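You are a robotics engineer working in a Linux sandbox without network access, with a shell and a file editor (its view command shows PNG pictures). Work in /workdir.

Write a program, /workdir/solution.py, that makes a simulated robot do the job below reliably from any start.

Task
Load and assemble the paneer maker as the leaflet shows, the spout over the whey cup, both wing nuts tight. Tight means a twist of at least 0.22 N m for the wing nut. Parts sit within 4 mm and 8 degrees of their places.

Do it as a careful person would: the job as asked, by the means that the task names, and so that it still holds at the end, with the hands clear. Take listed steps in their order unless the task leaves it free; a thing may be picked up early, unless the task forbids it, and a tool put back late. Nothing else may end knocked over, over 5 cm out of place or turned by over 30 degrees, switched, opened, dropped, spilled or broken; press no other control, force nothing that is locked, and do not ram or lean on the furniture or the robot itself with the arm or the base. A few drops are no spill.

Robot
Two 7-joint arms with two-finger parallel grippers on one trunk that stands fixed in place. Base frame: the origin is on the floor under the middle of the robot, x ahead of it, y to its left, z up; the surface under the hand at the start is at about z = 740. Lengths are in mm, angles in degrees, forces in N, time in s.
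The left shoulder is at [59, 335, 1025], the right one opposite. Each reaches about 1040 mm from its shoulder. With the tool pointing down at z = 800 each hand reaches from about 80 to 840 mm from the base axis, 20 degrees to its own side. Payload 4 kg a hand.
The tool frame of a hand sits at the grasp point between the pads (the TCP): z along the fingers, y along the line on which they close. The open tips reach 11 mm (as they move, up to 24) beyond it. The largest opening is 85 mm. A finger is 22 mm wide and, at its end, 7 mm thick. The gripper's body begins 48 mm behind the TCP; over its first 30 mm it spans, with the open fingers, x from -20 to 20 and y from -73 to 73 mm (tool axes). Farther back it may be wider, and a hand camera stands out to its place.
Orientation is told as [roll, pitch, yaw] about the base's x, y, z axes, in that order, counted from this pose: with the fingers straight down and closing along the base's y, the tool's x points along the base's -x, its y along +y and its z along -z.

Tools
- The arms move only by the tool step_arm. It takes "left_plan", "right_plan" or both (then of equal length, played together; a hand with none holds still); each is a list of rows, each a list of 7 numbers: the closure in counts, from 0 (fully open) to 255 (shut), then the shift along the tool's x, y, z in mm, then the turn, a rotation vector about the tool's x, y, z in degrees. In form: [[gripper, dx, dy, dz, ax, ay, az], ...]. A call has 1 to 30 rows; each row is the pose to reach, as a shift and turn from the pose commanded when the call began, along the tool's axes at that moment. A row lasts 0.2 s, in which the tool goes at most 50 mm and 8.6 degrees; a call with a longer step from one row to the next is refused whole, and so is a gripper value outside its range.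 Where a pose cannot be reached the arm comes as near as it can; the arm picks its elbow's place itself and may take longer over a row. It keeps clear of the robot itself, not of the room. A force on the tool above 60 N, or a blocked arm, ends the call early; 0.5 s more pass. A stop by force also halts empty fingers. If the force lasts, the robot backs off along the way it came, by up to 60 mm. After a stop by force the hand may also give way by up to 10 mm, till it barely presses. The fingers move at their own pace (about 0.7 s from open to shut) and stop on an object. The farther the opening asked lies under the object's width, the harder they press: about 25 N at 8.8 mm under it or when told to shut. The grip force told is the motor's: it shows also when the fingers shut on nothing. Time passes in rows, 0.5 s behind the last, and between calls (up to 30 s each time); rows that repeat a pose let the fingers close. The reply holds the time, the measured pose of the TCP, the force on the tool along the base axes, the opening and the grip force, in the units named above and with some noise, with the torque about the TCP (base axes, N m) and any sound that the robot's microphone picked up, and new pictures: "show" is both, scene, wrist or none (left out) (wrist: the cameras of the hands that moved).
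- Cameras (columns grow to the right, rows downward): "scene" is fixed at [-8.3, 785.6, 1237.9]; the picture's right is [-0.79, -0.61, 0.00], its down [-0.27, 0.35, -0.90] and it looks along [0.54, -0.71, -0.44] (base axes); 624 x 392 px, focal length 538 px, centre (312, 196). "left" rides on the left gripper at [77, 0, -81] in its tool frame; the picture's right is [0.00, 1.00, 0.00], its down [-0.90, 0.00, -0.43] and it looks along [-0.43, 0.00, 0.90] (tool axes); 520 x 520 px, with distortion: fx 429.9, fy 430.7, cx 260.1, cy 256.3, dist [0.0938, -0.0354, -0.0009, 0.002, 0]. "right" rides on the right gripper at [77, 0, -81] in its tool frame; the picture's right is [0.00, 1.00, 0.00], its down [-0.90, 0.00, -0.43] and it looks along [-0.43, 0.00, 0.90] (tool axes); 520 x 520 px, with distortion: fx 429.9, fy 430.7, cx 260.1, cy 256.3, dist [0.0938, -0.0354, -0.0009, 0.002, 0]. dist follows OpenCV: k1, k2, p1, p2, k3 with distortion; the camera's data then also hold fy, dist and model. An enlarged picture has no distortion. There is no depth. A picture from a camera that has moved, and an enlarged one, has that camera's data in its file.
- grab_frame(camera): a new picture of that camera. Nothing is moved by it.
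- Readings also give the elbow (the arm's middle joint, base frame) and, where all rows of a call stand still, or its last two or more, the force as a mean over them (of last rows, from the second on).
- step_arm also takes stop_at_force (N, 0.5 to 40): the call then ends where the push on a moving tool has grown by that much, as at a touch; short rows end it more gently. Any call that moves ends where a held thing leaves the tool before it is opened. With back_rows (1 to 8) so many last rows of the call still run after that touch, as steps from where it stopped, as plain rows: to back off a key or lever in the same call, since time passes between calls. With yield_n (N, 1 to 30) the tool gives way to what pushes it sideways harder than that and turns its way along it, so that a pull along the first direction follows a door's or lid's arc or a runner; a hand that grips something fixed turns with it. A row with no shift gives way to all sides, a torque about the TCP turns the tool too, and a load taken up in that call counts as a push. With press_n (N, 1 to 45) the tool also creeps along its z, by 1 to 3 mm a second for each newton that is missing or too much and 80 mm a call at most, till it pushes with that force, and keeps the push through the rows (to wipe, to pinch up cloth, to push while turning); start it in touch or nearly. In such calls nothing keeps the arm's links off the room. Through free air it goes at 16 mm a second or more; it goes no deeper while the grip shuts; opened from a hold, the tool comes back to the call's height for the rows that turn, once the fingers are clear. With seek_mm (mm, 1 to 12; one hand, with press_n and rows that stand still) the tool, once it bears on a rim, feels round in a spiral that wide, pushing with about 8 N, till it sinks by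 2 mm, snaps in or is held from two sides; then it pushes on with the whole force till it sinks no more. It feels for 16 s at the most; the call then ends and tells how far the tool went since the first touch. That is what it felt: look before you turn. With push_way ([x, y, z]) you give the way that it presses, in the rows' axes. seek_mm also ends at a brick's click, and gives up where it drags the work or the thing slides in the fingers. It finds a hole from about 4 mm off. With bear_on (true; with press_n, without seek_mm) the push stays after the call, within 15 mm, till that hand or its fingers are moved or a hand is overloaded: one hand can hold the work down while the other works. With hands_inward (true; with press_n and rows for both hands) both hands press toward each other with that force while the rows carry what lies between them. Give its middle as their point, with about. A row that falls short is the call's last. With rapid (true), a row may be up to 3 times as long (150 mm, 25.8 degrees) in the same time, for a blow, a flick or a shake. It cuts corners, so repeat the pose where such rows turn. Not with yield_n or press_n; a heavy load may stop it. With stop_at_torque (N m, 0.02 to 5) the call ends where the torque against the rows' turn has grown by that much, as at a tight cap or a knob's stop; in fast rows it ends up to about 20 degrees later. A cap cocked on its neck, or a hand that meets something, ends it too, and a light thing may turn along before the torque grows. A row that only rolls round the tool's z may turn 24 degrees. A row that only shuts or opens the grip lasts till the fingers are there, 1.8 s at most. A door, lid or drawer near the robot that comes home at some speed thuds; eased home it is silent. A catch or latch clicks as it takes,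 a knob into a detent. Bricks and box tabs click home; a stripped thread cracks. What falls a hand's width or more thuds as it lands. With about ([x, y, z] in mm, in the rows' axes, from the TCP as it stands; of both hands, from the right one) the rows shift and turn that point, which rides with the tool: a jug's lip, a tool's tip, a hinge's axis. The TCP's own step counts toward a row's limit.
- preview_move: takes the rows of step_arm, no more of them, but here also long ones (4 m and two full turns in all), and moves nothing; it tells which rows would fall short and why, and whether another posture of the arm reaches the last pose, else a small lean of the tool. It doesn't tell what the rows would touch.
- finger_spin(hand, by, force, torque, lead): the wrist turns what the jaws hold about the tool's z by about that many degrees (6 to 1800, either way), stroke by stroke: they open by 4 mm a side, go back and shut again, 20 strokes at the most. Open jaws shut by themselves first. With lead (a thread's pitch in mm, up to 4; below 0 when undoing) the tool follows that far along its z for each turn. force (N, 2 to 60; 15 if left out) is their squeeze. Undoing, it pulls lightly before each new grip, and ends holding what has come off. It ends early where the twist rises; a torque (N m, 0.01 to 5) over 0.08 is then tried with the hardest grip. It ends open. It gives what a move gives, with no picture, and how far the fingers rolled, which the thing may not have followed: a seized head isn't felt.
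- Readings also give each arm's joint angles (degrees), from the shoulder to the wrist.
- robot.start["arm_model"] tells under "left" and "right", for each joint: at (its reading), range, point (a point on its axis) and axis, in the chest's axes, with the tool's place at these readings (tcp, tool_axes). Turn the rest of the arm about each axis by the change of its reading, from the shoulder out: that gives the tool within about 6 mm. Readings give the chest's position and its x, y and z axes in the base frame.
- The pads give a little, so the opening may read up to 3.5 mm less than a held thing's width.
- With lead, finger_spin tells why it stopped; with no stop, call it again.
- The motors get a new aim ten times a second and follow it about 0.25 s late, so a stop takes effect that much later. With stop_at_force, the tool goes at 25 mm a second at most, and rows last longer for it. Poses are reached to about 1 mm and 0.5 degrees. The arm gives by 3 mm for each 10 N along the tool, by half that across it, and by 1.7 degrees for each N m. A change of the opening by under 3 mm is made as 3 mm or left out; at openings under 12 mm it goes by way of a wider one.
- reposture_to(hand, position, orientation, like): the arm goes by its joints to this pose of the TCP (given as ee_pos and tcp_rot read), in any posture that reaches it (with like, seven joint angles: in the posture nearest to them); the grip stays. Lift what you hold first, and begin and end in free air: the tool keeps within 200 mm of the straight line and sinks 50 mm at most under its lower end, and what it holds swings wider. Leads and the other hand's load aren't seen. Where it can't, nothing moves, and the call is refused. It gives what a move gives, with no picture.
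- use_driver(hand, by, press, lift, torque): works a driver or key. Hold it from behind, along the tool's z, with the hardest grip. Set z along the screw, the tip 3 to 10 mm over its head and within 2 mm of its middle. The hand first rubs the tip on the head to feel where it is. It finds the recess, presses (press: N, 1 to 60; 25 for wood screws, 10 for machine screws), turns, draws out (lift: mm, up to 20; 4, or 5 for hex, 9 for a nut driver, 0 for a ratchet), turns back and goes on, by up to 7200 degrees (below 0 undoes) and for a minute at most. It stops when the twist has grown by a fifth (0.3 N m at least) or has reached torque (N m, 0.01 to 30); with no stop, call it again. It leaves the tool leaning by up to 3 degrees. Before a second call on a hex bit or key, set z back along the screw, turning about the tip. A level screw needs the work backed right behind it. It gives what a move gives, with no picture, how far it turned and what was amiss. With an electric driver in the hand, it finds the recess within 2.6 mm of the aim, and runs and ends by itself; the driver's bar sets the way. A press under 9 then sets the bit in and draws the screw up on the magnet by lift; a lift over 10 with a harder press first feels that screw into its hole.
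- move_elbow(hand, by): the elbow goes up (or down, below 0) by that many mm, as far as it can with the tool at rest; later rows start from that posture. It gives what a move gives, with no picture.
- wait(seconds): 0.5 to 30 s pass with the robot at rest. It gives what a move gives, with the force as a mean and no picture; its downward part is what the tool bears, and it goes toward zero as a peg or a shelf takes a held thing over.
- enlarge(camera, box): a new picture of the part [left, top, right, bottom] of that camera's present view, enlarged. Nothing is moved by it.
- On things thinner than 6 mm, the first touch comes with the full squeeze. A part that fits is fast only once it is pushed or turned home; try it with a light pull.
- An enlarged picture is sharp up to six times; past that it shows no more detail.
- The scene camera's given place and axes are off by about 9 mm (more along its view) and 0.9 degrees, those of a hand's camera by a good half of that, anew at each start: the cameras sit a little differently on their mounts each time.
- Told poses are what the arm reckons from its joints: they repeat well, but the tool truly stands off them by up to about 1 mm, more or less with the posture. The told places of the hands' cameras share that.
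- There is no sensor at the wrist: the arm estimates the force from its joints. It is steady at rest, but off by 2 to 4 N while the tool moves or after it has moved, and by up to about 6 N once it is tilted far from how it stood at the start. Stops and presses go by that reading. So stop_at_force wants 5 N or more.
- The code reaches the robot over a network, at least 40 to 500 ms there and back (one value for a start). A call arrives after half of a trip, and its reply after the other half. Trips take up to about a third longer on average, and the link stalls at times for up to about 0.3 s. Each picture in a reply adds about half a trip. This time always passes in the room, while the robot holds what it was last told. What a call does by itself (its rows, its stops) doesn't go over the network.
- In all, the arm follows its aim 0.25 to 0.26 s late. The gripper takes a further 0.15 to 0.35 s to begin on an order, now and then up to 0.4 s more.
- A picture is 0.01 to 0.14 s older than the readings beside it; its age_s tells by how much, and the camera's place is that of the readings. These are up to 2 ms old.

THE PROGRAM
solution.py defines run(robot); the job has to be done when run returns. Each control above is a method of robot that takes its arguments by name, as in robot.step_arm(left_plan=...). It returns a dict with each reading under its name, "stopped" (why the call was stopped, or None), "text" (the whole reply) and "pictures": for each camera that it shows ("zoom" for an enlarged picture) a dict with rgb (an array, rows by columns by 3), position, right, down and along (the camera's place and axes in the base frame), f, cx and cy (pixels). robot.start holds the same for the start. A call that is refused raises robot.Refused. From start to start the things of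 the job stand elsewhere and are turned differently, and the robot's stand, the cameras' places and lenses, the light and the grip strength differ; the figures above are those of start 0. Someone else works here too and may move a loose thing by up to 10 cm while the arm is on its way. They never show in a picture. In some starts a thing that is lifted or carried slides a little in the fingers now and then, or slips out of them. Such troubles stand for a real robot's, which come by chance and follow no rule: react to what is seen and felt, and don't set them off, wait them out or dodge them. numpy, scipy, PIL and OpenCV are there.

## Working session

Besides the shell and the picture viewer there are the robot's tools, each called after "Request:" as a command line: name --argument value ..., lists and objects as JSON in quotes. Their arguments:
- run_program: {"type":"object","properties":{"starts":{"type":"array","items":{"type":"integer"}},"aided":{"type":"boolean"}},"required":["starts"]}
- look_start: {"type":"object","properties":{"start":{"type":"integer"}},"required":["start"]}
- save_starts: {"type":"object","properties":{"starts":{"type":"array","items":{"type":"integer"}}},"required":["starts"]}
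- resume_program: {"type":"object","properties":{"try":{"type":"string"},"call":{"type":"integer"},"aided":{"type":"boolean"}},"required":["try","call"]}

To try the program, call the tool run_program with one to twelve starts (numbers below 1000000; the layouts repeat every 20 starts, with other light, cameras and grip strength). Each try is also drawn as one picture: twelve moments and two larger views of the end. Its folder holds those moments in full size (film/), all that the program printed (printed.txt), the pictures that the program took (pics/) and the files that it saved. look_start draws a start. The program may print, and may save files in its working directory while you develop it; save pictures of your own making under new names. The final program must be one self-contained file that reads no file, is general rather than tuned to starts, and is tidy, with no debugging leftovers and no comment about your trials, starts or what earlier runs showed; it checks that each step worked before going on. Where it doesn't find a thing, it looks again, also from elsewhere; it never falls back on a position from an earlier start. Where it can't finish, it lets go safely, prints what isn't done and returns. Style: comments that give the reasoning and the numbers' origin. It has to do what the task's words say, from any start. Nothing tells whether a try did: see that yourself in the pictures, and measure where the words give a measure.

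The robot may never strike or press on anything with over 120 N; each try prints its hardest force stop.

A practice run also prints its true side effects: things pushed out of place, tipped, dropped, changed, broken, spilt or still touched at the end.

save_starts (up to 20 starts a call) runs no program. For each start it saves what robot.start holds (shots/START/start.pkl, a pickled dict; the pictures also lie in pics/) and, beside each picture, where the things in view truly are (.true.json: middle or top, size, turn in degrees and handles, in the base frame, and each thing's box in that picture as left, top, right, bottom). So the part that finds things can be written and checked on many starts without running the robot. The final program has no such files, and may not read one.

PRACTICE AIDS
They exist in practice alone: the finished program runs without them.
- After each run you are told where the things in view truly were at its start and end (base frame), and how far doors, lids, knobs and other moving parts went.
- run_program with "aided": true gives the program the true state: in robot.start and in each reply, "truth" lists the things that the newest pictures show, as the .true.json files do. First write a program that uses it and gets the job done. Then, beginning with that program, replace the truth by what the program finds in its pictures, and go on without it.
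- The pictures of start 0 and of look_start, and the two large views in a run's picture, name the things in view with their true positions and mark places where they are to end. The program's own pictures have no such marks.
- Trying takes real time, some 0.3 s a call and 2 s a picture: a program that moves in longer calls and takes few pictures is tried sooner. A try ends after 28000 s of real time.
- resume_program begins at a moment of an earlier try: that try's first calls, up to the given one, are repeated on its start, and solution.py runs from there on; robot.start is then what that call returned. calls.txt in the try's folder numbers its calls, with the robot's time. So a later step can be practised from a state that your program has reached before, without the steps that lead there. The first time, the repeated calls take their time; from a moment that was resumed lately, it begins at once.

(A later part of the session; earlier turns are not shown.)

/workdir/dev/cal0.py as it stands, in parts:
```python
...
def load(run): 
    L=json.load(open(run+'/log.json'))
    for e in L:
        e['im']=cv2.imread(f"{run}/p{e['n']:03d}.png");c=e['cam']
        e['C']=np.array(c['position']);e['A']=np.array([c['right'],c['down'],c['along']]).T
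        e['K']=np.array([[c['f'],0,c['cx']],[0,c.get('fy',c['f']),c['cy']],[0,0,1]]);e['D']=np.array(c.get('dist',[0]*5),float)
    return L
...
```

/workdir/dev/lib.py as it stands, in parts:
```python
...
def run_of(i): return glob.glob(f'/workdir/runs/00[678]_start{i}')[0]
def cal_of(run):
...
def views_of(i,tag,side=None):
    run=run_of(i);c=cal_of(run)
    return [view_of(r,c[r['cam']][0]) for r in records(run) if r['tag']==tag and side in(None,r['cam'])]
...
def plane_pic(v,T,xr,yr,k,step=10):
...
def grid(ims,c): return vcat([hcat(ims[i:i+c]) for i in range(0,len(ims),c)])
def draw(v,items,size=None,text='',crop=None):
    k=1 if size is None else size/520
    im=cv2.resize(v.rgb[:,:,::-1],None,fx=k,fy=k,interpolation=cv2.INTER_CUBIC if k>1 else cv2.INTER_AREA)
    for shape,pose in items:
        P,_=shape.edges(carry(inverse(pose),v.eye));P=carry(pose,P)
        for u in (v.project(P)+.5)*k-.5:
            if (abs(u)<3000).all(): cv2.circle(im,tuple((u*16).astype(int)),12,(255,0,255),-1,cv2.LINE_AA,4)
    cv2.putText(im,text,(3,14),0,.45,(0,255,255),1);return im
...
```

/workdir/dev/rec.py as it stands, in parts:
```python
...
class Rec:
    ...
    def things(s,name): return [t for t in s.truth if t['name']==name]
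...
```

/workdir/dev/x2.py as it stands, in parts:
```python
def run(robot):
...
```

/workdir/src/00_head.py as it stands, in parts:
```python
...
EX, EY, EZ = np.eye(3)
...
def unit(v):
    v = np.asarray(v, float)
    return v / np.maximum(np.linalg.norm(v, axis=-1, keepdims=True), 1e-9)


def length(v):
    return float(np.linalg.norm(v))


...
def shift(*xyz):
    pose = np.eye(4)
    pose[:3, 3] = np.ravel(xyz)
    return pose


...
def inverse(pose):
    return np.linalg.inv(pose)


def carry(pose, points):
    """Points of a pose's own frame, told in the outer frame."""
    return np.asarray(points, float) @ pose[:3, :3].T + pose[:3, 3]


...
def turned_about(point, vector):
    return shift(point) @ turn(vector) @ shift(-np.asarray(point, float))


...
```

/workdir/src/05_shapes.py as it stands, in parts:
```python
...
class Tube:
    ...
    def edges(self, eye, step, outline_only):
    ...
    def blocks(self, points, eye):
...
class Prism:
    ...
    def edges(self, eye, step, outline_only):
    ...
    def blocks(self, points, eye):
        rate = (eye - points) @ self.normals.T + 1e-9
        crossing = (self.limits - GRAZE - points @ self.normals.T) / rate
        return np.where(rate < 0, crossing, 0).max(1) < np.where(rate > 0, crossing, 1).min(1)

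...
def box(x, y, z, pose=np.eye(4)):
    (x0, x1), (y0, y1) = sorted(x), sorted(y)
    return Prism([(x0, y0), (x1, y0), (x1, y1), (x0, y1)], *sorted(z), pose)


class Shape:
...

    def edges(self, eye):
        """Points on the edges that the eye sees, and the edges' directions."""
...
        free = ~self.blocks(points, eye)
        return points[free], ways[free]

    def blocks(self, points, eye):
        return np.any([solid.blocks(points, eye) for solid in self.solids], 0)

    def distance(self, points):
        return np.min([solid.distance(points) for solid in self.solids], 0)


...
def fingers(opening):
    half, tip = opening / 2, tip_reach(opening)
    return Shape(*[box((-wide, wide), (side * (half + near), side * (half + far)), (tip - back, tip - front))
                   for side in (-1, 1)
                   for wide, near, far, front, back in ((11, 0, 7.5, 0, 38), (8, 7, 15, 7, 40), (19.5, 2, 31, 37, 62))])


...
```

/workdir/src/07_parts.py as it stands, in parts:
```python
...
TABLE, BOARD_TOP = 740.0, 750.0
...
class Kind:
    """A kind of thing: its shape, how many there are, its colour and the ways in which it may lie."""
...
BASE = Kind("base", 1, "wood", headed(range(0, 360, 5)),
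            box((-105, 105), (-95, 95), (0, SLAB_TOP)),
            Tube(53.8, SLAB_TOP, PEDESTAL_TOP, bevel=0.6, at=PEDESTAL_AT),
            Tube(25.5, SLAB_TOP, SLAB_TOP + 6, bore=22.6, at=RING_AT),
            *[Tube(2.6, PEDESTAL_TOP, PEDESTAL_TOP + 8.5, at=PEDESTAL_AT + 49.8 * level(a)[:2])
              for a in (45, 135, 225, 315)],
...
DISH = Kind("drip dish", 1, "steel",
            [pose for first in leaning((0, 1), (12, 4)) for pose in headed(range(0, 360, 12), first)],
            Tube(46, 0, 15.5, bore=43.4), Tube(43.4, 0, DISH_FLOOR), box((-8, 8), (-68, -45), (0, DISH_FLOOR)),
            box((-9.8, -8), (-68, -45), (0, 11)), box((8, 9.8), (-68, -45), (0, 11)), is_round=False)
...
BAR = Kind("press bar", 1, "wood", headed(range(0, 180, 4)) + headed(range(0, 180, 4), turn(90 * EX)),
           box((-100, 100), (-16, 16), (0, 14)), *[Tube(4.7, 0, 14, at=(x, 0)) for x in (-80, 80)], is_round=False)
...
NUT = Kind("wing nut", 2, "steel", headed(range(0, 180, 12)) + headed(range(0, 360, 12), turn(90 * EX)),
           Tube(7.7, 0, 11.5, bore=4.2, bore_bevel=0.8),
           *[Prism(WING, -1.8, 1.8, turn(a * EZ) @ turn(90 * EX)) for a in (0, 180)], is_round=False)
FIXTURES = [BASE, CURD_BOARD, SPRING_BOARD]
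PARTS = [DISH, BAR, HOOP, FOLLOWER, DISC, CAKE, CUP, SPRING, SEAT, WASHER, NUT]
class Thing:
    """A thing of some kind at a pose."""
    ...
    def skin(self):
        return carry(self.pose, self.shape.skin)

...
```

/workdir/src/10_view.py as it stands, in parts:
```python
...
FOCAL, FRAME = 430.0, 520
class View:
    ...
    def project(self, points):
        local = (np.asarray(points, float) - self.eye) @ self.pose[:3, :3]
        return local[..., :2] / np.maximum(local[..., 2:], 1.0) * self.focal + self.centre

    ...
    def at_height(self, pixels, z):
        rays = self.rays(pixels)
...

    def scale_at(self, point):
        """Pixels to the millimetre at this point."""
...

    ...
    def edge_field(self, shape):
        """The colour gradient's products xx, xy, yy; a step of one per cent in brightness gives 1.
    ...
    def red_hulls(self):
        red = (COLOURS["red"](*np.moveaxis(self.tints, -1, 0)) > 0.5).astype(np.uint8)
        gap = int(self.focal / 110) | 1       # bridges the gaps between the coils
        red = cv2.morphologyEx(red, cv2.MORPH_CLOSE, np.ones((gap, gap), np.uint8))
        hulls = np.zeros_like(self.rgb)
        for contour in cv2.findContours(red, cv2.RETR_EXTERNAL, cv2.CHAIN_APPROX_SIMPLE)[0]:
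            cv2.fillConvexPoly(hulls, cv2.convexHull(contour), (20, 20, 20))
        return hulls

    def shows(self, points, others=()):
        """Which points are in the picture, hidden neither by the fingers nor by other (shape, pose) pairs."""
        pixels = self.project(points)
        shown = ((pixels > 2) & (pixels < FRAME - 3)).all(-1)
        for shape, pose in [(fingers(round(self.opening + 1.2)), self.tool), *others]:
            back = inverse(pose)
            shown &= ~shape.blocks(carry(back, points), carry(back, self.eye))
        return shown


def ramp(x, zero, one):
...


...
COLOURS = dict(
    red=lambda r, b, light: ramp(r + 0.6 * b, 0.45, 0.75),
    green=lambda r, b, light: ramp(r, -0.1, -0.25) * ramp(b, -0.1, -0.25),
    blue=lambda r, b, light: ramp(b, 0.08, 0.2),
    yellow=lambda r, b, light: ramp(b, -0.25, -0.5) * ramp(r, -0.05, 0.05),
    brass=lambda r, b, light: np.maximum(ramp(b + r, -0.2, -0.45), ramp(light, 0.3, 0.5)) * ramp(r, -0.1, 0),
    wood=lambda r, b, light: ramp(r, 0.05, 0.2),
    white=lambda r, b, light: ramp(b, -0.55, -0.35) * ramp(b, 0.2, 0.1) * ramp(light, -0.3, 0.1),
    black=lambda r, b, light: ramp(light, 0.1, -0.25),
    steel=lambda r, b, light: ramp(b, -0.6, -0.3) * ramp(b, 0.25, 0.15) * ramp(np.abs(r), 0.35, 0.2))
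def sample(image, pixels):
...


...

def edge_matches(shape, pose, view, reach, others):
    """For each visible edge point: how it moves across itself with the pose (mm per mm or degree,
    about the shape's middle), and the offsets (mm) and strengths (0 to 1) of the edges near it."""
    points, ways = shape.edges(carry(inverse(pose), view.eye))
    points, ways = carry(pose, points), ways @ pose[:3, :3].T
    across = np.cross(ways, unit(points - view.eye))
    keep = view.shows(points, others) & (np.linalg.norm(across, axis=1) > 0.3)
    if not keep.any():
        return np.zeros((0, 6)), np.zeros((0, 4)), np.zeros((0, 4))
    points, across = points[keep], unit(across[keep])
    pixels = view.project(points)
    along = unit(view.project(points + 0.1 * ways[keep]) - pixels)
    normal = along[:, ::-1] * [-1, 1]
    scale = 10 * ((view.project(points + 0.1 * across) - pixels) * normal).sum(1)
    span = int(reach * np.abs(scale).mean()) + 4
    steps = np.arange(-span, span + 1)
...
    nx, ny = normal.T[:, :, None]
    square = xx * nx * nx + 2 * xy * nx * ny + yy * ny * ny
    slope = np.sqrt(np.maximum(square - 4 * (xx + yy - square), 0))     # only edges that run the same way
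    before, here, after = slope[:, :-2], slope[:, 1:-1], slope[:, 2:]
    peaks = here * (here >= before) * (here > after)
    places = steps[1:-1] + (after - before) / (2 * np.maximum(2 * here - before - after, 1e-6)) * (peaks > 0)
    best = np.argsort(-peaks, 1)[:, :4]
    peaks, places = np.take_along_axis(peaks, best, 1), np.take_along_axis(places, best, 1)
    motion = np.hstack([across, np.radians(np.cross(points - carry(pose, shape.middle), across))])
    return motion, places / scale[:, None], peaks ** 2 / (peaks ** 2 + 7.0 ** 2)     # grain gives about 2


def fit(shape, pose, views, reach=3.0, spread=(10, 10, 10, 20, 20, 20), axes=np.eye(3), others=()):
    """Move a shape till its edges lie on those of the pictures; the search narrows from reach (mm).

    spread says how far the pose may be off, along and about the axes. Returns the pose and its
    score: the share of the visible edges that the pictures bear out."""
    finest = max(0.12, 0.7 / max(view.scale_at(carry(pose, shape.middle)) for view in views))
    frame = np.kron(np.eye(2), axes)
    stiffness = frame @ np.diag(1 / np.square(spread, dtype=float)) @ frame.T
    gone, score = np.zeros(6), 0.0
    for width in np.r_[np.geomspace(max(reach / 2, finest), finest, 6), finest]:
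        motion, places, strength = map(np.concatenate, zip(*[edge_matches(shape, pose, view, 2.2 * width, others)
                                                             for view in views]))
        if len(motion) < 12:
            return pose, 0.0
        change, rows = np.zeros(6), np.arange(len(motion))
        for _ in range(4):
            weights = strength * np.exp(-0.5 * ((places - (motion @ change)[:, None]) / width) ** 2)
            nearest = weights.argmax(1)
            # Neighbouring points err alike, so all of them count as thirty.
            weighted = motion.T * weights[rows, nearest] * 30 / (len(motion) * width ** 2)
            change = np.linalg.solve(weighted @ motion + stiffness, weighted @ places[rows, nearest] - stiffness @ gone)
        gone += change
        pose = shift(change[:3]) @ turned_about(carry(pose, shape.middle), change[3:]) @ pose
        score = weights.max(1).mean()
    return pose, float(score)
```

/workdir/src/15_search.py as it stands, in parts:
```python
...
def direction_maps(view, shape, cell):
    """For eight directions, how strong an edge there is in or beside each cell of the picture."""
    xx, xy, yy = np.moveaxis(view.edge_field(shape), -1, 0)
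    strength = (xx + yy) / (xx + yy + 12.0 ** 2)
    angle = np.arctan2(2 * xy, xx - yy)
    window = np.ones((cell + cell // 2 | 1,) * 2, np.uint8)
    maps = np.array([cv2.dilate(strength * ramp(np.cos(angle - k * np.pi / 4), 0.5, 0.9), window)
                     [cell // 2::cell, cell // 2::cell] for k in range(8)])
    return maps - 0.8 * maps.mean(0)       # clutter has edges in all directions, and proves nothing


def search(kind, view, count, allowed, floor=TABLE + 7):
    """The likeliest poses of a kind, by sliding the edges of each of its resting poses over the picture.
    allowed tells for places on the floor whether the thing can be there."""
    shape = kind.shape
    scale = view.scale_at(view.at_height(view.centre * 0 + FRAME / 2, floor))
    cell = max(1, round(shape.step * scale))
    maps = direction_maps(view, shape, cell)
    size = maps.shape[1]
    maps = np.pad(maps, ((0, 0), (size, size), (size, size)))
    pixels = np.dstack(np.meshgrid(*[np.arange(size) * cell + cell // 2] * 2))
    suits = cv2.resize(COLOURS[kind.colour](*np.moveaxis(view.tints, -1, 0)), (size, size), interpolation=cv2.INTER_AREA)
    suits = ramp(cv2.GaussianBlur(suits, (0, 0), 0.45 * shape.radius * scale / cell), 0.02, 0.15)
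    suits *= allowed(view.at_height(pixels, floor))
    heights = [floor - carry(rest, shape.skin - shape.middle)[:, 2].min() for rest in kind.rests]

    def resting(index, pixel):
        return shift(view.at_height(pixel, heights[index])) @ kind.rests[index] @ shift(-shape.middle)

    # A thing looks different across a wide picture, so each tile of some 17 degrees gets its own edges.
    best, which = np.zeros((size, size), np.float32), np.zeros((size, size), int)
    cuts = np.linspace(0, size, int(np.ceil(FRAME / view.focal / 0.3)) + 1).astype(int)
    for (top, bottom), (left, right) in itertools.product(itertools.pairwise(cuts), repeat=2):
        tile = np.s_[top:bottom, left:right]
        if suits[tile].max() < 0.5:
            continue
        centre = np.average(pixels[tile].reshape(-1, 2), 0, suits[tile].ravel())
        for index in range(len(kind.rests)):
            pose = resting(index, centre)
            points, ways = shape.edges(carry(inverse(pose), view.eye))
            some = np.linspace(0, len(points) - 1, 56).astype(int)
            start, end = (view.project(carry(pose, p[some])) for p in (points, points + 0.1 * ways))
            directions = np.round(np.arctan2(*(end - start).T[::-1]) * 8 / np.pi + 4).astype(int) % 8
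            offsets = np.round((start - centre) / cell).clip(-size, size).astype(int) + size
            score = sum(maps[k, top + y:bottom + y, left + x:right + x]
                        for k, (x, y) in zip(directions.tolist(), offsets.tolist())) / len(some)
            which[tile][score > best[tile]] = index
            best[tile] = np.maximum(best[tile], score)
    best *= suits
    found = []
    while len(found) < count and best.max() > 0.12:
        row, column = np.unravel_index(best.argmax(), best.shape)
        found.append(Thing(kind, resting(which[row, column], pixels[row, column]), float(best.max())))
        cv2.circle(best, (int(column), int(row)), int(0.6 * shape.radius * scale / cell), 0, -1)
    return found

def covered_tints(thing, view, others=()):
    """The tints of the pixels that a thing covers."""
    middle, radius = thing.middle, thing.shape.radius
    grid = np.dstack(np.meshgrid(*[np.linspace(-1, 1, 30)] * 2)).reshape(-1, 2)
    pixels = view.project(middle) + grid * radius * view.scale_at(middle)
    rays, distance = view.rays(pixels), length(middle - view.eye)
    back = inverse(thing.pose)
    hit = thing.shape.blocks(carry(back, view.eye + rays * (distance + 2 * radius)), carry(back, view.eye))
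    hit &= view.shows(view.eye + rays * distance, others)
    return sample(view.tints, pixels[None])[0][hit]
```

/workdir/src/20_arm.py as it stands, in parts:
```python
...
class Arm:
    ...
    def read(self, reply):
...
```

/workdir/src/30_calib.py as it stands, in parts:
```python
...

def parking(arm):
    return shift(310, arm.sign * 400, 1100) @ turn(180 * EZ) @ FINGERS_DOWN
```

```bash
cd /workdir && python3 - <<'E'
s=open('src/10_view.py').read()
s=s.replace("finest = max(0.12, 0.7 /","finest = max(0.2, 0.7 /")
open('src/10_view.py','w').write(s)
s=open('src/07_parts.py').read()
s=s.replace('''FIXTURES =''','''LEAFLET = Kind("leaflet", 1, "white", [], box((-210, 210), (0, 310), (-3, 0)), is_round=False)
FIXTURES =''')
open('src/07_parts.py','w').write(s)
s=open('src/30_calib.py').read()
s=s.replace('''def parking(arm):''','''def leaflet_from(points):
    """The leaflet, from points of its print: it lies in their plane and stands on the table."""
    points = points[points[:, 2] > TABLE + 25]
    trios = points[np.random.default_rng(0).integers(len(points), size=(200, 3))]
    normals = unit(np.cross(trios[:, 1] - trios[:, 0], trios[:, 2] - trios[:, 0]))
    near = np.abs(normals @ points.T - (normals * trios[:, 0]).sum(1, keepdims=True)) < 3
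    points = points[near[(near.sum(1) * normals.any(1)).argmax()]]
    middle = points.mean(0)
    normal = np.linalg.svd(points - middle, full_matrices=False)[2][2]
    normal *= np.sign(normal[2])
    right = unit(np.cross(EZ, normal))
    up = np.cross(normal, right)
    pose = shift(middle + right * np.percentile((points - middle) @ right, (1, 99)).mean()
                 + up * (TABLE - middle[2]) / up[2])
    pose[:3, :3] = np.column_stack([right, up, normal])
    return Thing(LEAFLET, pose)


def parking(arm):''')
open('src/30_calib.py','w').write(s)
E
cat > tmp/b.py <<'E'
exec(open('dev/lib.py').read())
ims=[]
for i in range(20):
    c=cal_of(run_of(i));L=leaflet_from(np.vstack([c['left'][1],c['right'][1]]))
    V=views_of(i,'cal')
    P=[plane_pic(v,L.pose,(-260,260),(-30,350),.7,1000) for v in V];P=np.array(P,float);P[P.sum(3)==0]=np.nan
    im=np.nan_to_num(np.nanmedian(P,0)).astype('u1').copy()
    cv2.rectangle(im,(35,int(40*.7)),(int(470*.7),int(350*.7)),(255,0,255));ims.append(im)
cv2.imwrite('tmp/a.png',grid(ims,5))
E
time python3 tmp/b.py 2>/dev/null
```

```text
real	0m11.441s
user	0m10.725s
sys	0m0.805s
```

View /workdir/tmp/a.png

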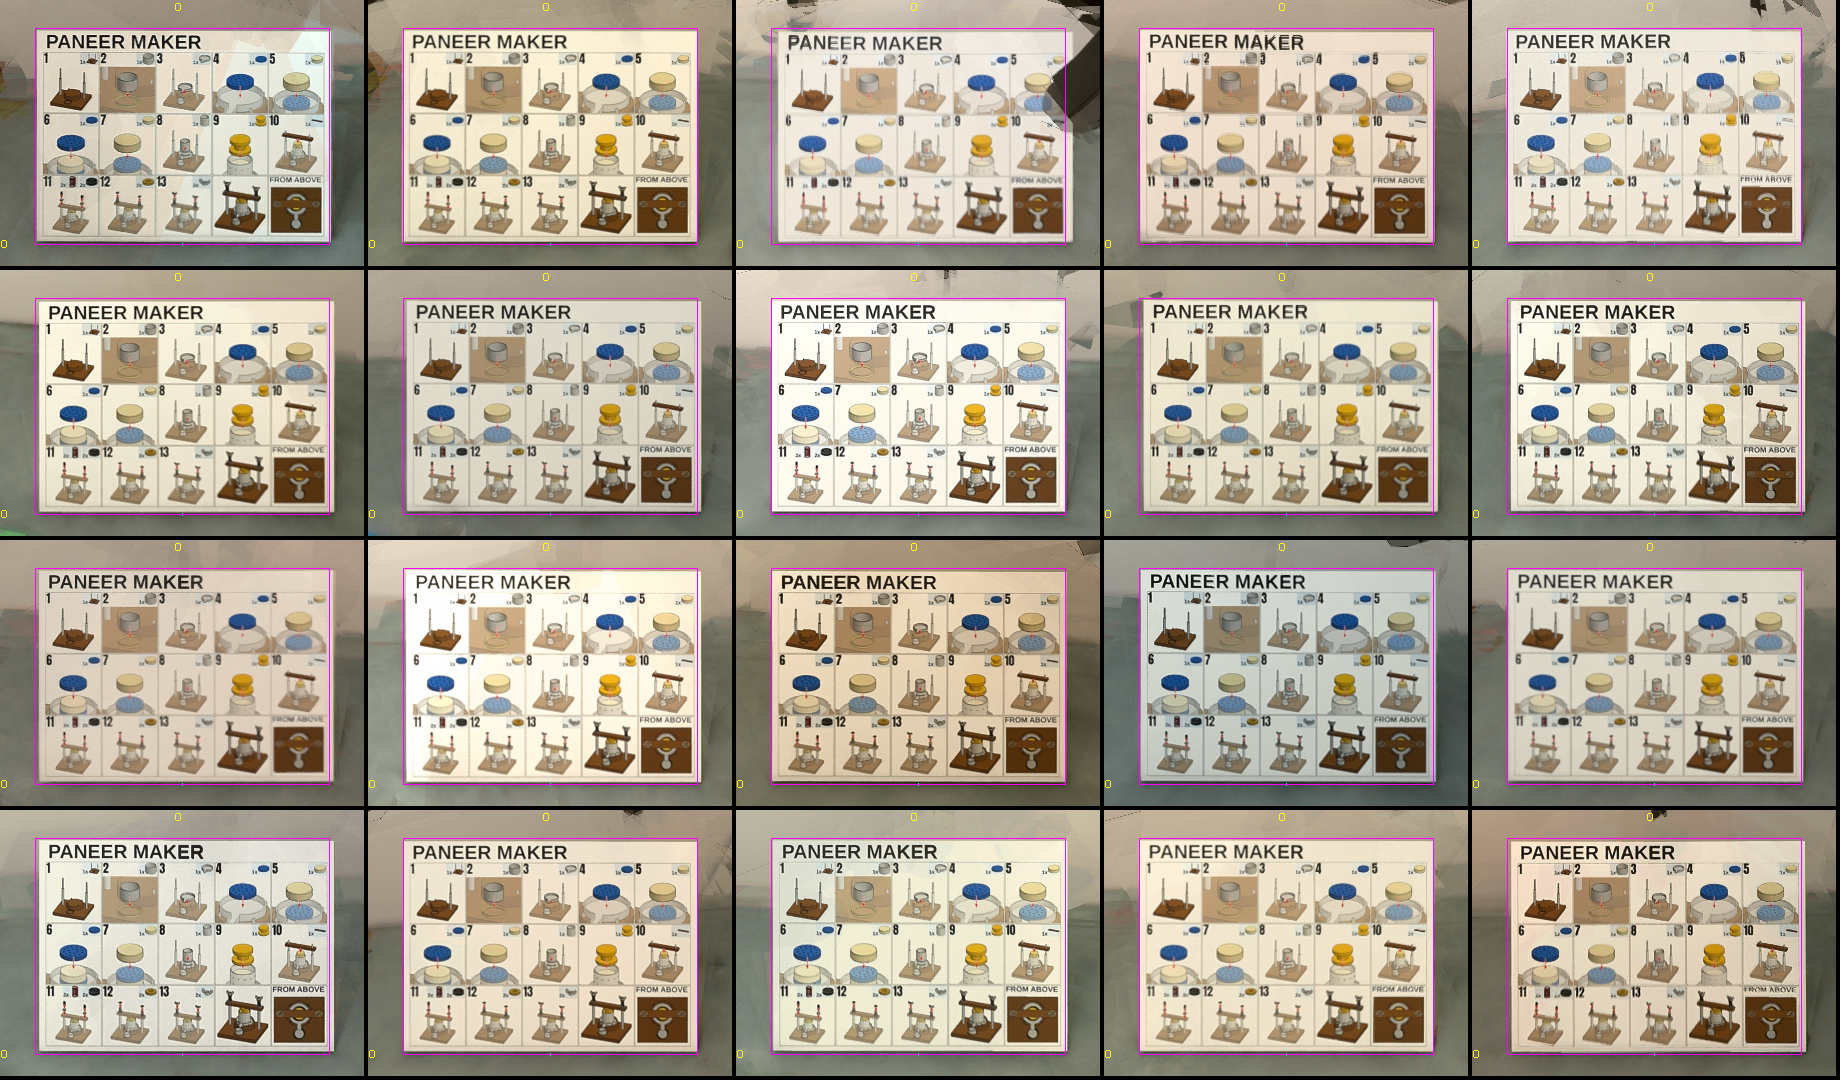

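```bash
cd /workdir && sed -i 's/box((-210, 210), (0, 310), (-3, 0))/box((-222, 222), (0, 312), (-3, 0))/' src/07_parts.py && python3 - <<'E'
s=open('src/10_view.py').read()
s=s.replace('''nor by other (shape, pose) pairs."""''','''nor by other things."""''')
s=s.replace('''        for shape, pose in [(fingers(round(self.opening + 1.2)), self.tool), *others]:
            back = inverse(pose)
            shown &= ~shape.blocks(carry(back, points), carry(back, self.eye))
''','''        for shape, pose in [(fingers(round(self.opening)), self.tool), *[(t.shape, t.pose) for t in others]]:
            back = inverse(pose)
            shown &= ~shape.blocks(carry(back, points), carry(back, self.eye))
''')
s=s.replace("ramp(b, -0.55, -0.35) * ramp(b, 0.2, 0.1) * ramp(light, -0.3, 0.1)","ramp(b, -0.55, -0.35) * ramp(b, 0.2, 0.1) * ramp(light, -0.6, -0.2)")
s=s.replace("black=lambda r, b, light: ramp(light, 0.1, -0.25)","black=lambda r, b, light: ramp(light, 0.3, 0) * ramp(b, -0.8, -0.5) * ramp(r, 0.5, 0.3)")
open('src/10_view.py','w').write(s)
s=open('src/15_search.py').read()
s=s.replace("    suits *= allowed(view.at_height(pixels, floor))\n","""    places = view.at_height(np.dstack(np.meshgrid(*[np.arange(4, FRAME, 8)] * 2)).reshape(-1, 2), floor + 8)
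    suits *= cv2.resize(allowed(places).reshape(FRAME // 8, -1).astype(np.float32), (size, size))
""")
s=s[:s.index("def covered_tints")]
s+='''def colour_match(thing, view, others=()):
    """The share of the pixels under a thing that have its colour."""
    middle, radius = thing.middle, thing.shape.radius
    grid = np.dstack(np.meshgrid(*[np.linspace(-1, 1, 30)] * 2)).reshape(-1, 2)
    pixels = view.project(middle) + grid * radius * view.scale_at(middle)
    rays, distance = view.rays(pixels), length(middle - view.eye)
    back = inverse(thing.pose)
    hit = thing.shape.blocks(carry(back, view.eye + rays * (distance + 2 * radius)), carry(back, view.eye))
    hit &= view.shows(view.eye + rays * (distance - radius / 2), others)
    return float(COLOURS[thing.kind.colour](*sample(view.tints, pixels[None])[0][hit].T).mean()) if hit.any() else 0.0


def overlap(one, other):
    """How deep two things seem to stick in each other."""
    if length(one.middle - other.middle) > one.shape.radius + other.shape.radius:
        return 0.0
    return -min(one.distance(other.skin).min(), other.distance(one.skin).min())


def share_place(one, other):
    """Whether two sightings are too close to be different parts."""
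    if BAR in (one.kind, other.kind):
        return overlap(one, other) > 4
    radii = [np.abs(t.shape.skin[:, 1]).max() if t.kind is not DISH else 46 for t in (one, other)]
    return length((one.middle - other.middle)[:2]) < 0.7 * sum(radii)


def sightings(kind, view_sets, blockers, allowed):
    """Things of a kind in the pictures, best first. Each set of pictures is from one camera; each place is
    searched in the picture that has it most in the middle, and checked in all others of that set."""
    everything = [view for views in view_sets for view in views]
    found = []
    for views in view_sets:
        for view in views:
            def here(places):
                off = np.array([np.linalg.norm(other.project(places) - (FRAME / 2, FRAME / 2 - 40), axis=1)
                                / other.focal for other in everything])
                return allowed(places) & view.shows(places, blockers) & (off[everything.index(view)] < off.min(0) + 0.05)
            found += [(thing, views) for thing in search(kind, view, kind.count + 2, here)]
    found = sorted(found, key=lambda pair: -pair[0].score)[:2 * kind.count + 6]
    for thing, views in found:
        views = [view for view in views if view.shows(thing.skin[::3], blockers).mean() > 0.5]
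        spread = (10, 10, 5, 15, 15, 15) if kind in PARTS else (15, 15, 3, 0.1, 0.1, 5)
        thing.score = 0.0
        if views:
            thing.pose, score = fit(kind.shape, thing.pose, views, 2 + 2 * kind.shape.step, spread, others=blockers)
            thing.score = score * max(colour_match(thing, view, blockers) for view in views)
    return sorted((thing for thing, _ in found), key=lambda thing: -thing.score)
'''
s=s.replace("def search(kind, view, count, allowed, floor=TABLE + 7):","def search(kind, view, count, allowed):").replace("    shape = kind.shape\n    scale","    shape, floor = kind.shape, TABLE + 6 * (kind in PARTS)      # parts lie on the table or on a board\n    scale")
open('src/15_search.py','w').write(s)
E
cat > tmp/a.py <<'E'
exec(open('dev/lib.py').read())
cv2.setNumThreads(1)
TR=pickle.load(open('tmp/truth_all.pkl','rb'))
def one(i):
    c=cal_of(run_of(i));L=leaflet_from(np.vstack([c['left'][1],c['right'][1]]))
    VS=[views_of(i,'survey',s) for s in('left','right')];out={};t=time.time()
    for K in FIXTURES: out[K.name]=sightings(K,VS,[L],lambda p:(p[:,0]>330)&(abs(p[:,1])<500))
    bl=[L,out['base'][0]]
    al=lambda p:np.minimum(out['curd board'][0].distance(p),out['spring board'][0].distance(p))<70
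    for K in PARTS: out[K.name]=sightings(K,VS,bl,al)
    if i<2:print(time.time()-t)
    return {n:[(t.pose,t.score) for t in T] for n,T in out.items()}
import multiprocessing as mp
with mp.get_context('fork').Pool(2) as p: R=p.map(one,range(20),1)
pickle.dump(R,open('tmp/cands.pkl','wb'))
E
cat > tmp/b.py <<'E'
exec(open('dev/lib.py').read())
TR=pickle.load(open('tmp/truth_all.pkl','rb'));R=pickle.load(open('tmp/cands.pkl','rb'))
for K in FIXTURES[1:]+[NUT]: print(K.name,[[round(s,2) for p,s in R[i][K.name][:K.count+1]] for i in range(20)])
for K in [BASE]+PARTS:
    tp=[];fp=[]
    for i in range(20):
        C=[(Thing(K,p).middle,s) for p,s in R[i][K.name]]
        X=[np.array(t['centre']) for t in TR[i] if t['name'].endswith(K.name)]
        nm=lambda m:([t['name'][-5:] for t in TR[i] if length(m-t['centre'])<30]+['-'])[0]
        tp+=[(round(max([s for m,s in C if length(m-x)<8]+[0]),2),i) for x in X]
        fp+=[(round(s,2),i,nm(m)) for m,s in C if all(length(m-x)>25 for x in X)]
    print(K.name,'TP',sorted(tp)[:6],np.median([t[0] for t in tp]),'FP',sorted(fp)[-5:])
E
export OMP_NUM_THREADS=1 OPENBLAS_NUM_THREADS=1; time python3 tmp/a.py; python3 tmp/b.py
```

```text
46.225788831710815
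47.6499240398407
curd board [[0.36, 0.13], [0.38, 0.12], [0.32, 0.11], [0.26, 0.26], [0.49, 0.12], [0.33, 0.17], [0.4, 0.12], [0.34, 0.21], [0.28, 0.11], [0.38, 0.12], [0.37, 0.23], [0.33, 0.15], [0.33, 0.17], [0.34, 0.12], [0.38, 0.37], [0.4, 0.38], [0.43, 0.43], [0.46, 0.46], [0.31, 0.13], [0.33, 0.14]]
spring board [[0.36, 0.14], [0.54, 0.24], [0.49, 0.26], [0.57, 0.39], [0.39, 0.27], [0.47, 0.26], [0.5, 0.21], [0.51, 0.29], [0.55, 0.55], [0.51, 0.32], [0.55, 0.31], [0.52, 0.17], [0.48, 0.37], [0.4, 0.4], [0.57, 0.57], [0.43, 0.43], [0.53, 0.32], [0.43, 0.19], [0.52, 0.18], [0.49, 0.25]]
wing nut [[0.54, 0.52, 0.32], [0.54, 0.5, 0.23], [0.38, 0.36, 0.22], [0.5, 0.28, 0.2], [0.45, 0.24, 0.21], [0.55, 0.45, 0.2], [0.55, 0.41, 0.4], [0.53, 0.49, 0.24], [0.48, 0.47, 0.29], [0.55, 0.24, 0.21], [0.48, 0.42, 0.23], [0.51, 0.45, 0.24], [0.5, 0.43, 0.2], [0.47, 0.47, 0.13], [0.52, 0.48, 0.33], [0.54, 0.21, 0.2], [0.25, 0.18, 0.17], [0.48, 0.22, 0.2], [0.59, 0.44, 0.18], [0.57, 0.39, 0.22]]
base TP [(0, 11), (0.3, 8), (0.41, 10), (0.42, 1), (0.43, 5), (0.43, 13)] 0.49 FP [(0.12, 3, '-'), (0.13, 5, '-'), (0.13, 5, '-'), (0.14, 10, '-'), (0.22, 11, '-')]
drip dish TP [(0, 0), (0, 11), (0, 14), (0.31, 2), (0.35, 1), (0.36, 6)] 0.395 FP [(0.16, 19, '-'), (0.21, 6, ' hoop'), (0.23, 1, ' dish'), (0.26, 6, ' hoop'), (0.33, 18, ' dish')]
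press bar TP [(0, 2), (0, 11), (0, 14), (0, 16), (0.56, 19), (0.58, 5)] 0.69 FP [(0.49, 19, '-'), (0.49, 19, '-'), (0.5, 1, 's bar'), (0.5, 11, '-'), (0.5, 14, ' seat')]
cheese hoop TP [(0, 19), (0.42, 16), (0.42, 18), (0.43, 11), (0.43, 14), (0.44, 9)] 0.485 FP [(0.56, 9, '-'), (0.57, 8, '-'), (0.59, 2, '-'), (0.59, 2, '-'), (0.62, 0, '-')]
follower TP [(0.39, 5), (0.47, 6), (0.49, 2), (0.55, 4), (0.58, 8), (0.6, 14)] 0.64 FP [(0.23, 3, '-'), (0.23, 19, '-'), (0.24, 19, '-'), (0.32, 15, '-'), (0.33, 19, 's bar')]
drain disc TP [(0.55, 13), (0.56, 2), (0.67, 15), (0.68, 2), (0.68, 4), (0.69, 18)] 0.76 FP [(0.07, 9, ' disc'), (0.08, 5, ' disc'), (0.08, 8, ' disc'), (0.1, 7, ' disc'), (0.14, 16, '-')]
cake of curd TP [(0.52, 19), (0.55, 8), (0.55, 11), (0.55, 19), (0.56, 2), (0.58, 3)] 0.655 FP [(0.44, 2, 'lower'), (0.45, 7, '-'), (0.46, 7, '-'), (0.48, 6, '-'), (0.62, 5, '-')]
whey cup TP [(0, 2), (0, 14), (0.37, 1), (0.42, 3), (0.42, 8), (0.42, 16)] 0.45 FP [(0.71, 4, '-'), (0.73, 14, '-'), (0.74, 13, '-'), (0.74, 13, '-'), (0.77, 13, '-')]
press spring TP [(0, 2), (0.31, 1), (0.32, 13), (0.32, 17), (0.33, 2), (0.33, 12)] 0.4 FP []
spring seat TP [(0, 0), (0, 2), (0, 3), (0, 5), (0, 6), (0, 7)] 0.515 FP [(0.61, 19, '-'), (0.62, 3, '-'), (0.63, 0, '-'), (0.63, 4, '-'), (0.67, 0, '-')]
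thick washer TP [(0, 2), (0, 14), (0.21, 4), (0.32, 7), (0.59, 2), (0.59, 10)] 0.66 FP [(0.63, 16, '-'), (0.63, 16, '-'), (0.66, 16, '-'), (0.68, 1, '-'), (0.68, 16, '-')]
wing nut TP [(0.28, 3), (0.5, 3)] 0.39 FP [(0.55, 5, '-'), (0.55, 6, '-'), (0.55, 9, '-'), (0.57, 19, '-'), (0.59, 18, '-')]
real	6m23.353s
user	12m34.324s
sys	0m4.906s
```

```bash
cd /workdir && cat > tmp/c.py <<'E'
exec(open('dev/lib.py').read())
TR=pickle.load(open('tmp/truth_all.pkl','rb'));R=pickle.load(open('tmp/cands.pkl','rb'))
VV=functools.cache(lambda i:views_of(i,'survey'))
def crop(i,X,r,items,text):
    v=min(VV(i),key=lambda v:length(v.project(X)-(260,220)));im=draw(v,items,1560);u=(v.project(X)*3).astype(int)+600;h=int(r*3*1.5+20)
    im=cv2.copyMakeBorder(im,600,600,600,600,0)[max(u[1]-h,0):u[1]+h,max(u[0]-h,0):u[0]+h];im=cv2.resize(im,(200,200),interpolation=cv2.INTER_AREA);cv2.putText(im,text,(2,12),0,.4,(0,255,255));return im
ims=[];mi=[]
for K in [BASE]+PARTS:
    fp=[];n=0
    for i in range(20):
        C=[(Thing(K,p).middle,s,p) for p,s in R[i][K.name]]
        X=[np.array(t['centre']) for t in TR[i] if t['name'].endswith(K.name)]
        for x in X:
            if not any(length(m-x)<8 for m,s,p in C) and n<5: n+=1;mi.append(crop(i,x,min(K.shape.radius,100),[(K.shape,p) for m,s,p in C if length(m-x)<30][:1],'miss %d %s %s'%(i,K.name[-6:],[(m-x).round() for m,s,p in C if length(m-x)<30][:1])))
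        fp+=[(s,i,m,p) for m,s,p in C if all(length(m-x)>25 for x in X)][:1]
    for s,i,m,p in sorted(fp,key=lambda f:-f[0])[:3]:
        if s>.35 and K is not NUT: ims.append(crop(i,m,K.shape.radius,[(K.shape,p)],'FP %d %s %.2f z%d'%(i,K.name[-6:],s,m[2])))
cv2.imwrite('tmp/a.png',grid(ims+mi,10))
for i in(2,14,11):c=cal_of(run_of(i));print(c['left'][0],c['right'][0])
E
python3 tmp/c.py
```

```text
[ 6.71  0.24 -6.45  0.24 -0.2   0.02  0.  ] [ 3.75 -0.2  -9.09 -0.33  0.3   0.04  0.  ]
[ 6.86  2.51 -2.92  0.06 -0.49  0.51  0.  ] [-1.83 -2.46  3.5  -0.19 -0.16  0.09  0.  ]
[ 2.15 -5.52  0.72  0.09 -0.14 -0.17  0.  ] [ 1.94  1.33 -2.21  0.03  0.36 -0.37  0.  ]
```

View /workdir/tmp/a.png

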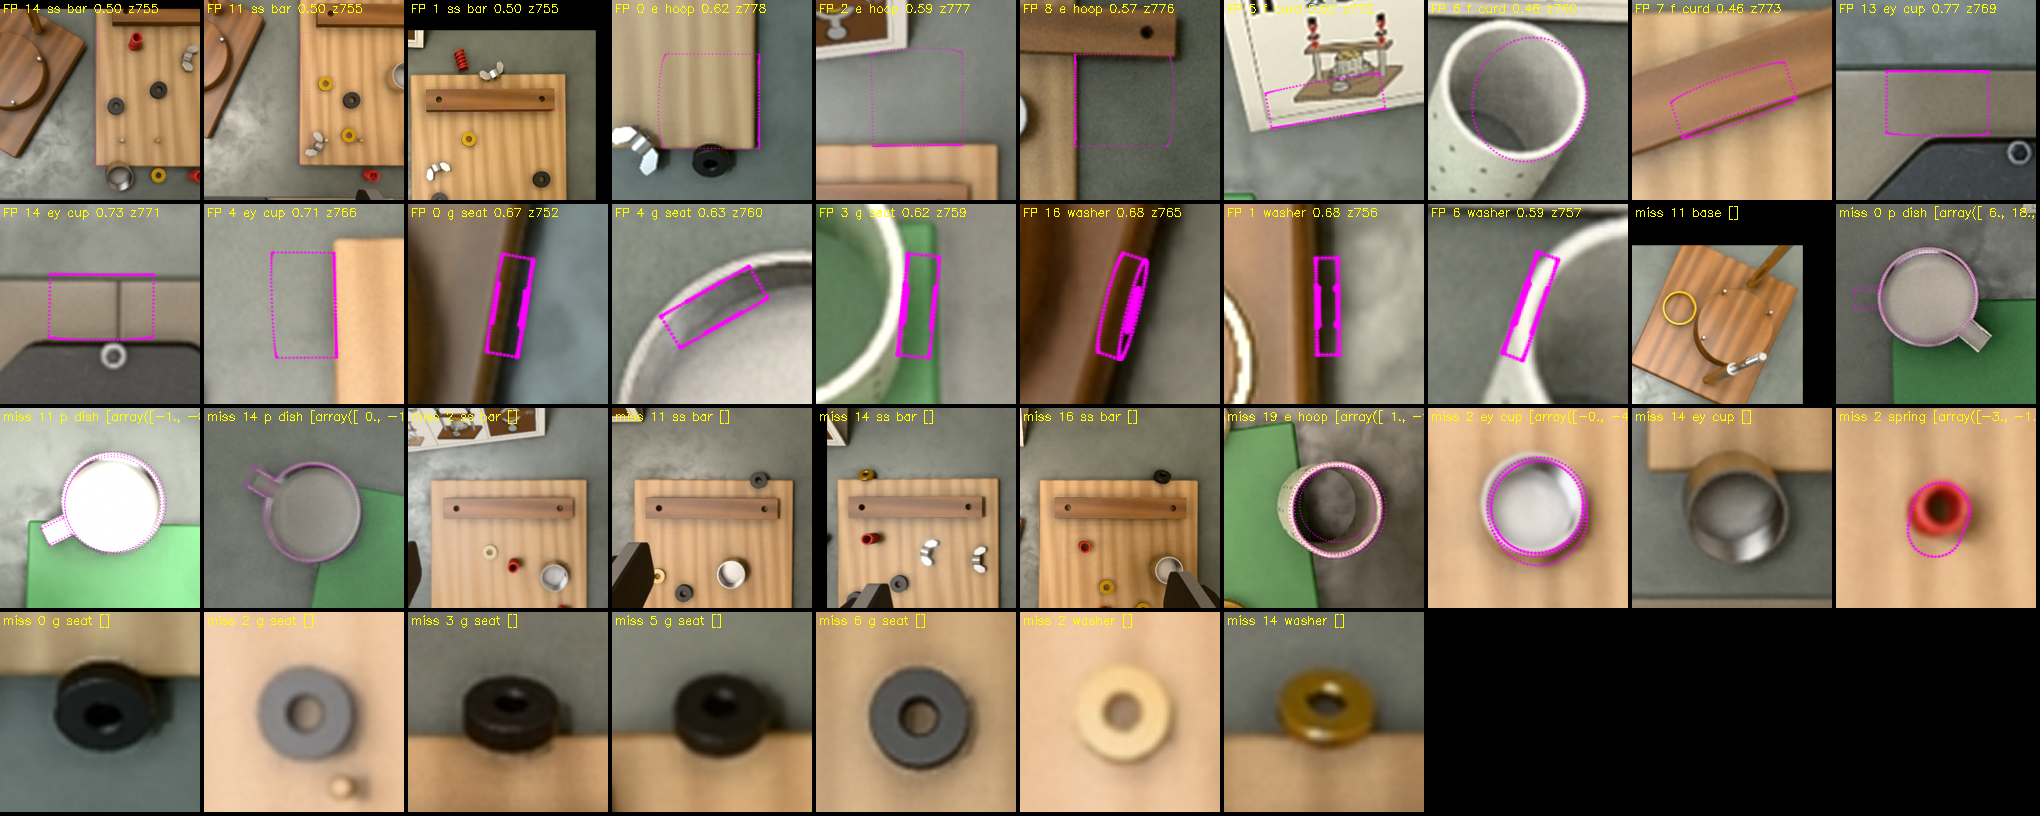

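```bash
cd /workdir && python3 - <<'E'
s=open('src/10_view.py').read()
s=s[:s.index("def edge_matches")]
s+='''def distinct(pixels, along, spacing):
    """The indices of edge points, less those that fall on top of others."""
    keys = np.round(np.column_stack([pixels / spacing, np.abs(along[:, 0])])).astype(int) @ (1 << 24, 2, 1)
    return np.sort(np.unique(keys, return_index=True)[1])


def edge_matches(shape, pose, view, reach, others):
    """For each visible edge point: how it moves across itself with the pose (mm per mm or degree, about the
    shape's middle), the offsets (mm) and strengths (0 to 1) of the edges near it, and its direction."""
    points, ways = shape.edges(carry(inverse(pose), view.eye))
    points, ways = carry(pose, points), ways @ pose[:3, :3].T
    across = np.cross(ways, unit(points - view.eye))
    pixels = view.project(points)
    along = unit(view.project(points + 0.1 * ways) - pixels)
    keep = np.flatnonzero(view.shows(points, others) & (np.linalg.norm(across, axis=1) > 0.3))
    if not len(keep):
        return np.zeros((0, 6)), np.zeros((0, 4)), np.zeros((0, 4)), np.zeros((0, 2))
    keep = keep[distinct(pixels[keep], along[keep], max(2.0, 0.4 * shape.step * view.scale_at(points[0])))]
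    points, across, pixels, along = points[keep], unit(across[keep]), pixels[keep], along[keep]
    normal = along[:, ::-1] * [-1, 1]
    scale = 10 * ((view.project(points + 0.1 * across) - pixels) * normal).sum(1)
    span = int(reach * np.abs(scale).mean()) + 4
    steps = np.arange(-span, span + 1)
    xx, xy, yy = np.moveaxis(sample(view.edge_field(shape), pixels[:, None] + steps[:, None] * normal[:, None]), -1, 0)
    nx, ny = normal.T[:, :, None]
    square = xx * nx * nx + 2 * xy * nx * ny + yy * ny * ny
    slope = np.sqrt(np.maximum(square - 4 * (xx + yy - square), 0))     # only edges that run the same way
    before, here, after = slope[:, :-2], slope[:, 1:-1], slope[:, 2:]
    peaks = here * (here >= before) * (here > after)
    places = steps[1:-1] + (after - before) / (2 * np.maximum(2 * here - before - after, 1e-6)) * (peaks > 0)
    best = np.argsort(-peaks, 1)[:, :4]
    peaks, places = np.take_along_axis(peaks, best, 1), np.take_along_axis(places, best, 1)
    motion = np.hstack([across, np.radians(np.cross(points - carry(pose, shape.middle), across))])
    return motion, places / scale[:, None], peaks ** 2 / (peaks ** 2 + 7.0 ** 2), along     # grain gives about 2


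def fit(shape, pose, views, reach=3.0, spread=(10, 10, 10, 20, 20, 20), axes=np.eye(3), others=()):
    """Move a shape till its edges lie on those of the pictures; the search narrows from reach (mm).

    spread says how far the pose may be off, along and about the axes. Returns the pose and its score: the
    share of the visible edges that the pictures bear out. Edges of one direction alone score nothing."""
    finest = max(0.2, 0.8 / max(view.scale_at(carry(pose, shape.middle)) for view in views))
    frame = np.kron(np.eye(2), axes)
    stiffness = frame @ np.diag(1 / np.square(spread, dtype=float)) @ frame.T
    gone = np.zeros(6)
    widest = max(reach / 2, finest)
    for width in np.r_[np.geomspace(widest, finest, int(2 + 2 * np.log(widest / finest))), finest]:
        motion, places, strength, along = map(np.concatenate, zip(*[
            edge_matches(shape, pose, view, 2.2 * width, others) for view in views]))
        if len(motion) < 12:
            return pose, 0.0
        change, rows = np.zeros(6), np.arange(len(motion))
        for _ in range(4):
            weights = strength * np.exp(-0.5 * ((places - (motion @ change)[:, None]) / width) ** 2)
            nearest = weights.argmax(1)
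            # Neighbouring points err alike, so all of them count as thirty.
            weighted = motion.T * weights[rows, nearest] * 30 / (len(motion) * width ** 2)
            change = np.linalg.solve(weighted @ motion + stiffness, weighted @ places[rows, nearest] - stiffness @ gone)
        gone += change
        pose = shift(change[:3]) @ turned_about(carry(pose, shape.middle), change[3:]) @ pose
    borne_out, wanted = (abs(np.linalg.det(along.T * w @ along)) for w in (weights.max(1), 1))
    return pose, float(np.sqrt(borne_out / (wanted + 1e-6)))
'''
s=s.replace("cv2.convexHull(contour), (20, 20, 20))","cv2.convexHull(contour), (20, 20, 20))")
open('src/10_view.py','w').write(s)
s=open('src/15_search.py').read()
a=s.index("            some = np.linspace");b=s.index("            which[tile]")
s=s[:a]+'''            start = view.project(carry(pose, points))
            along = unit(view.project(carry(pose, points + 0.1 * ways)) - start)
            some = distinct(start, along, 1.5 * cell)
            doubled = 2 * np.arctan2(along[:, 1], along[:, 0])
            directions = np.round(doubled * 4 / np.pi + 4).astype(int) % 8
            offsets = np.round((start - centre) / cell).clip(-size, size).astype(int) + size
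            # The edges along the thing and those across it must both be there.
            lengthwise = np.cos(doubled - np.angle(np.exp(1j * doubled[some]).sum())) > 0
            score = 1.0
            for group in (some[lengthwise[some]], some[~lengthwise[some]]):
                group = group[::len(group) // 32 + 1]
                total = sum(maps[k, top + y:bottom + y, left + x:right + x]
                            for k, (x, y) in zip(directions[group].tolist(), offsets[group].tolist()))
                score = score * np.sqrt(np.maximum(total, 0) / max(len(group), 1))
'''+s[b:]
s=s.replace("(xx + yy + 12.0 ** 2)","(xx + yy + 9.0 ** 2)")
open('src/15_search.py','w').write(s)
s=open('src/05_shapes.py').read()
s=s.replace('''    def edges(self, eye):
        """Points on the edges that the eye sees, and the edges' directions."""
        points, ways = map(np.vstack, zip(*[solid.edges(eye, self.step, self.outline_only) for solid in self.solids]))
        free = ~self.blocks(points, eye)
        return points[free], ways[free]
''','''    def edges(self, eye):
        """Points on the edges that the eye sees, and the edges' directions."""
        away = eye - self.middle       # to save time, eyes within a few degrees see the same edges
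        return self.edges_from(*np.round(unit(away) * 16).tolist(), round(4 * np.log(length(away))))

    @functools.lru_cache(20000)
    def edges_from(self, x, y, z, far):
        eye = self.middle + unit([x, y, z]) * np.exp(far / 4)
        points, ways = map(np.vstack, zip(*[solid.edges(eye, self.step, self.outline_only) for solid in self.solids]))
        free = ~self.blocks(points, eye)
        return points[free].astype(np.float32), ways[free].astype(np.float32)
''')
open('src/05_shapes.py','w').write(s)
E
cat > tmp/p.py <<'E'
s=open('tmp/a.py').read();exec(s[:s.index('import multi')])
import cProfile,pstats
cProfile.run('one(0)','tmp/prof');pstats.Stats('tmp/prof').sort_stats('cumtime').print_stats(22)
E
export OMP_NUM_THREADS=1 OPENBLAS_NUM_THREADS=1; python3 tmp/p.py | cut -c1-130 | tail -n 28
```

```text
   Ordered by: cumulative time
   List reduced from 446 to 22 due to restriction <22>

   ncalls  tottime  percall  cumtime  percall filename:lineno(function)
        1    0.000    0.000   30.815   30.815 {built-in method builtins.exec}
        1    0.000    0.000   30.815   30.815 <string>:1(<module>)
        1    0.000    0.000   30.815   30.815 <string>:4(one)
       14    0.015    0.001   30.740    2.196 <string>:615(sightings)
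      112    3.355    0.030   25.960    0.232 <string>:533(search)
    41039    0.268    0.000    7.404    0.000 <string>:223(edges)
    11128    0.239    0.000    6.457    0.001 <string>:228(edges_from)
    78438    4.727    0.000    5.867    0.000 {built-in method builtins.sum}
    19109    0.086    0.000    5.212    0.000 <string>:235(blocks)
    18509    0.874    0.000    4.069    0.000 <string>:109(edges)
     2731    0.042    0.000    3.546    0.001 <string>:422(shows)
      116    0.117    0.001    3.497    0.030 <string>:492(fit)
     1820    0.373    0.000    3.260    0.002 <string>:462(edge_matches)
    40985    2.015    0.000    3.130    0.000 <string>:125(blocks)
   511634    3.113    0.000    3.113    0.000 {method 'reduce' of 'numpy.ufunc' objects}
    41039    0.393    0.000    1.833    0.000 <string>:456(distinct)
    25643    0.710    0.000    1.826    0.000 <string>:183(blocks)
    39508    0.186    0.000    1.469    0.000 <string>:549(resting)
   138363    0.446    0.000    1.385    0.000 <string>:20(unit)
   202430    0.082    0.000    1.296    0.000 {method 'sum' of 'numpy.ndarray' objects}
    87860    1.226    0.000    1.240    0.000 <string>:381(project)
```

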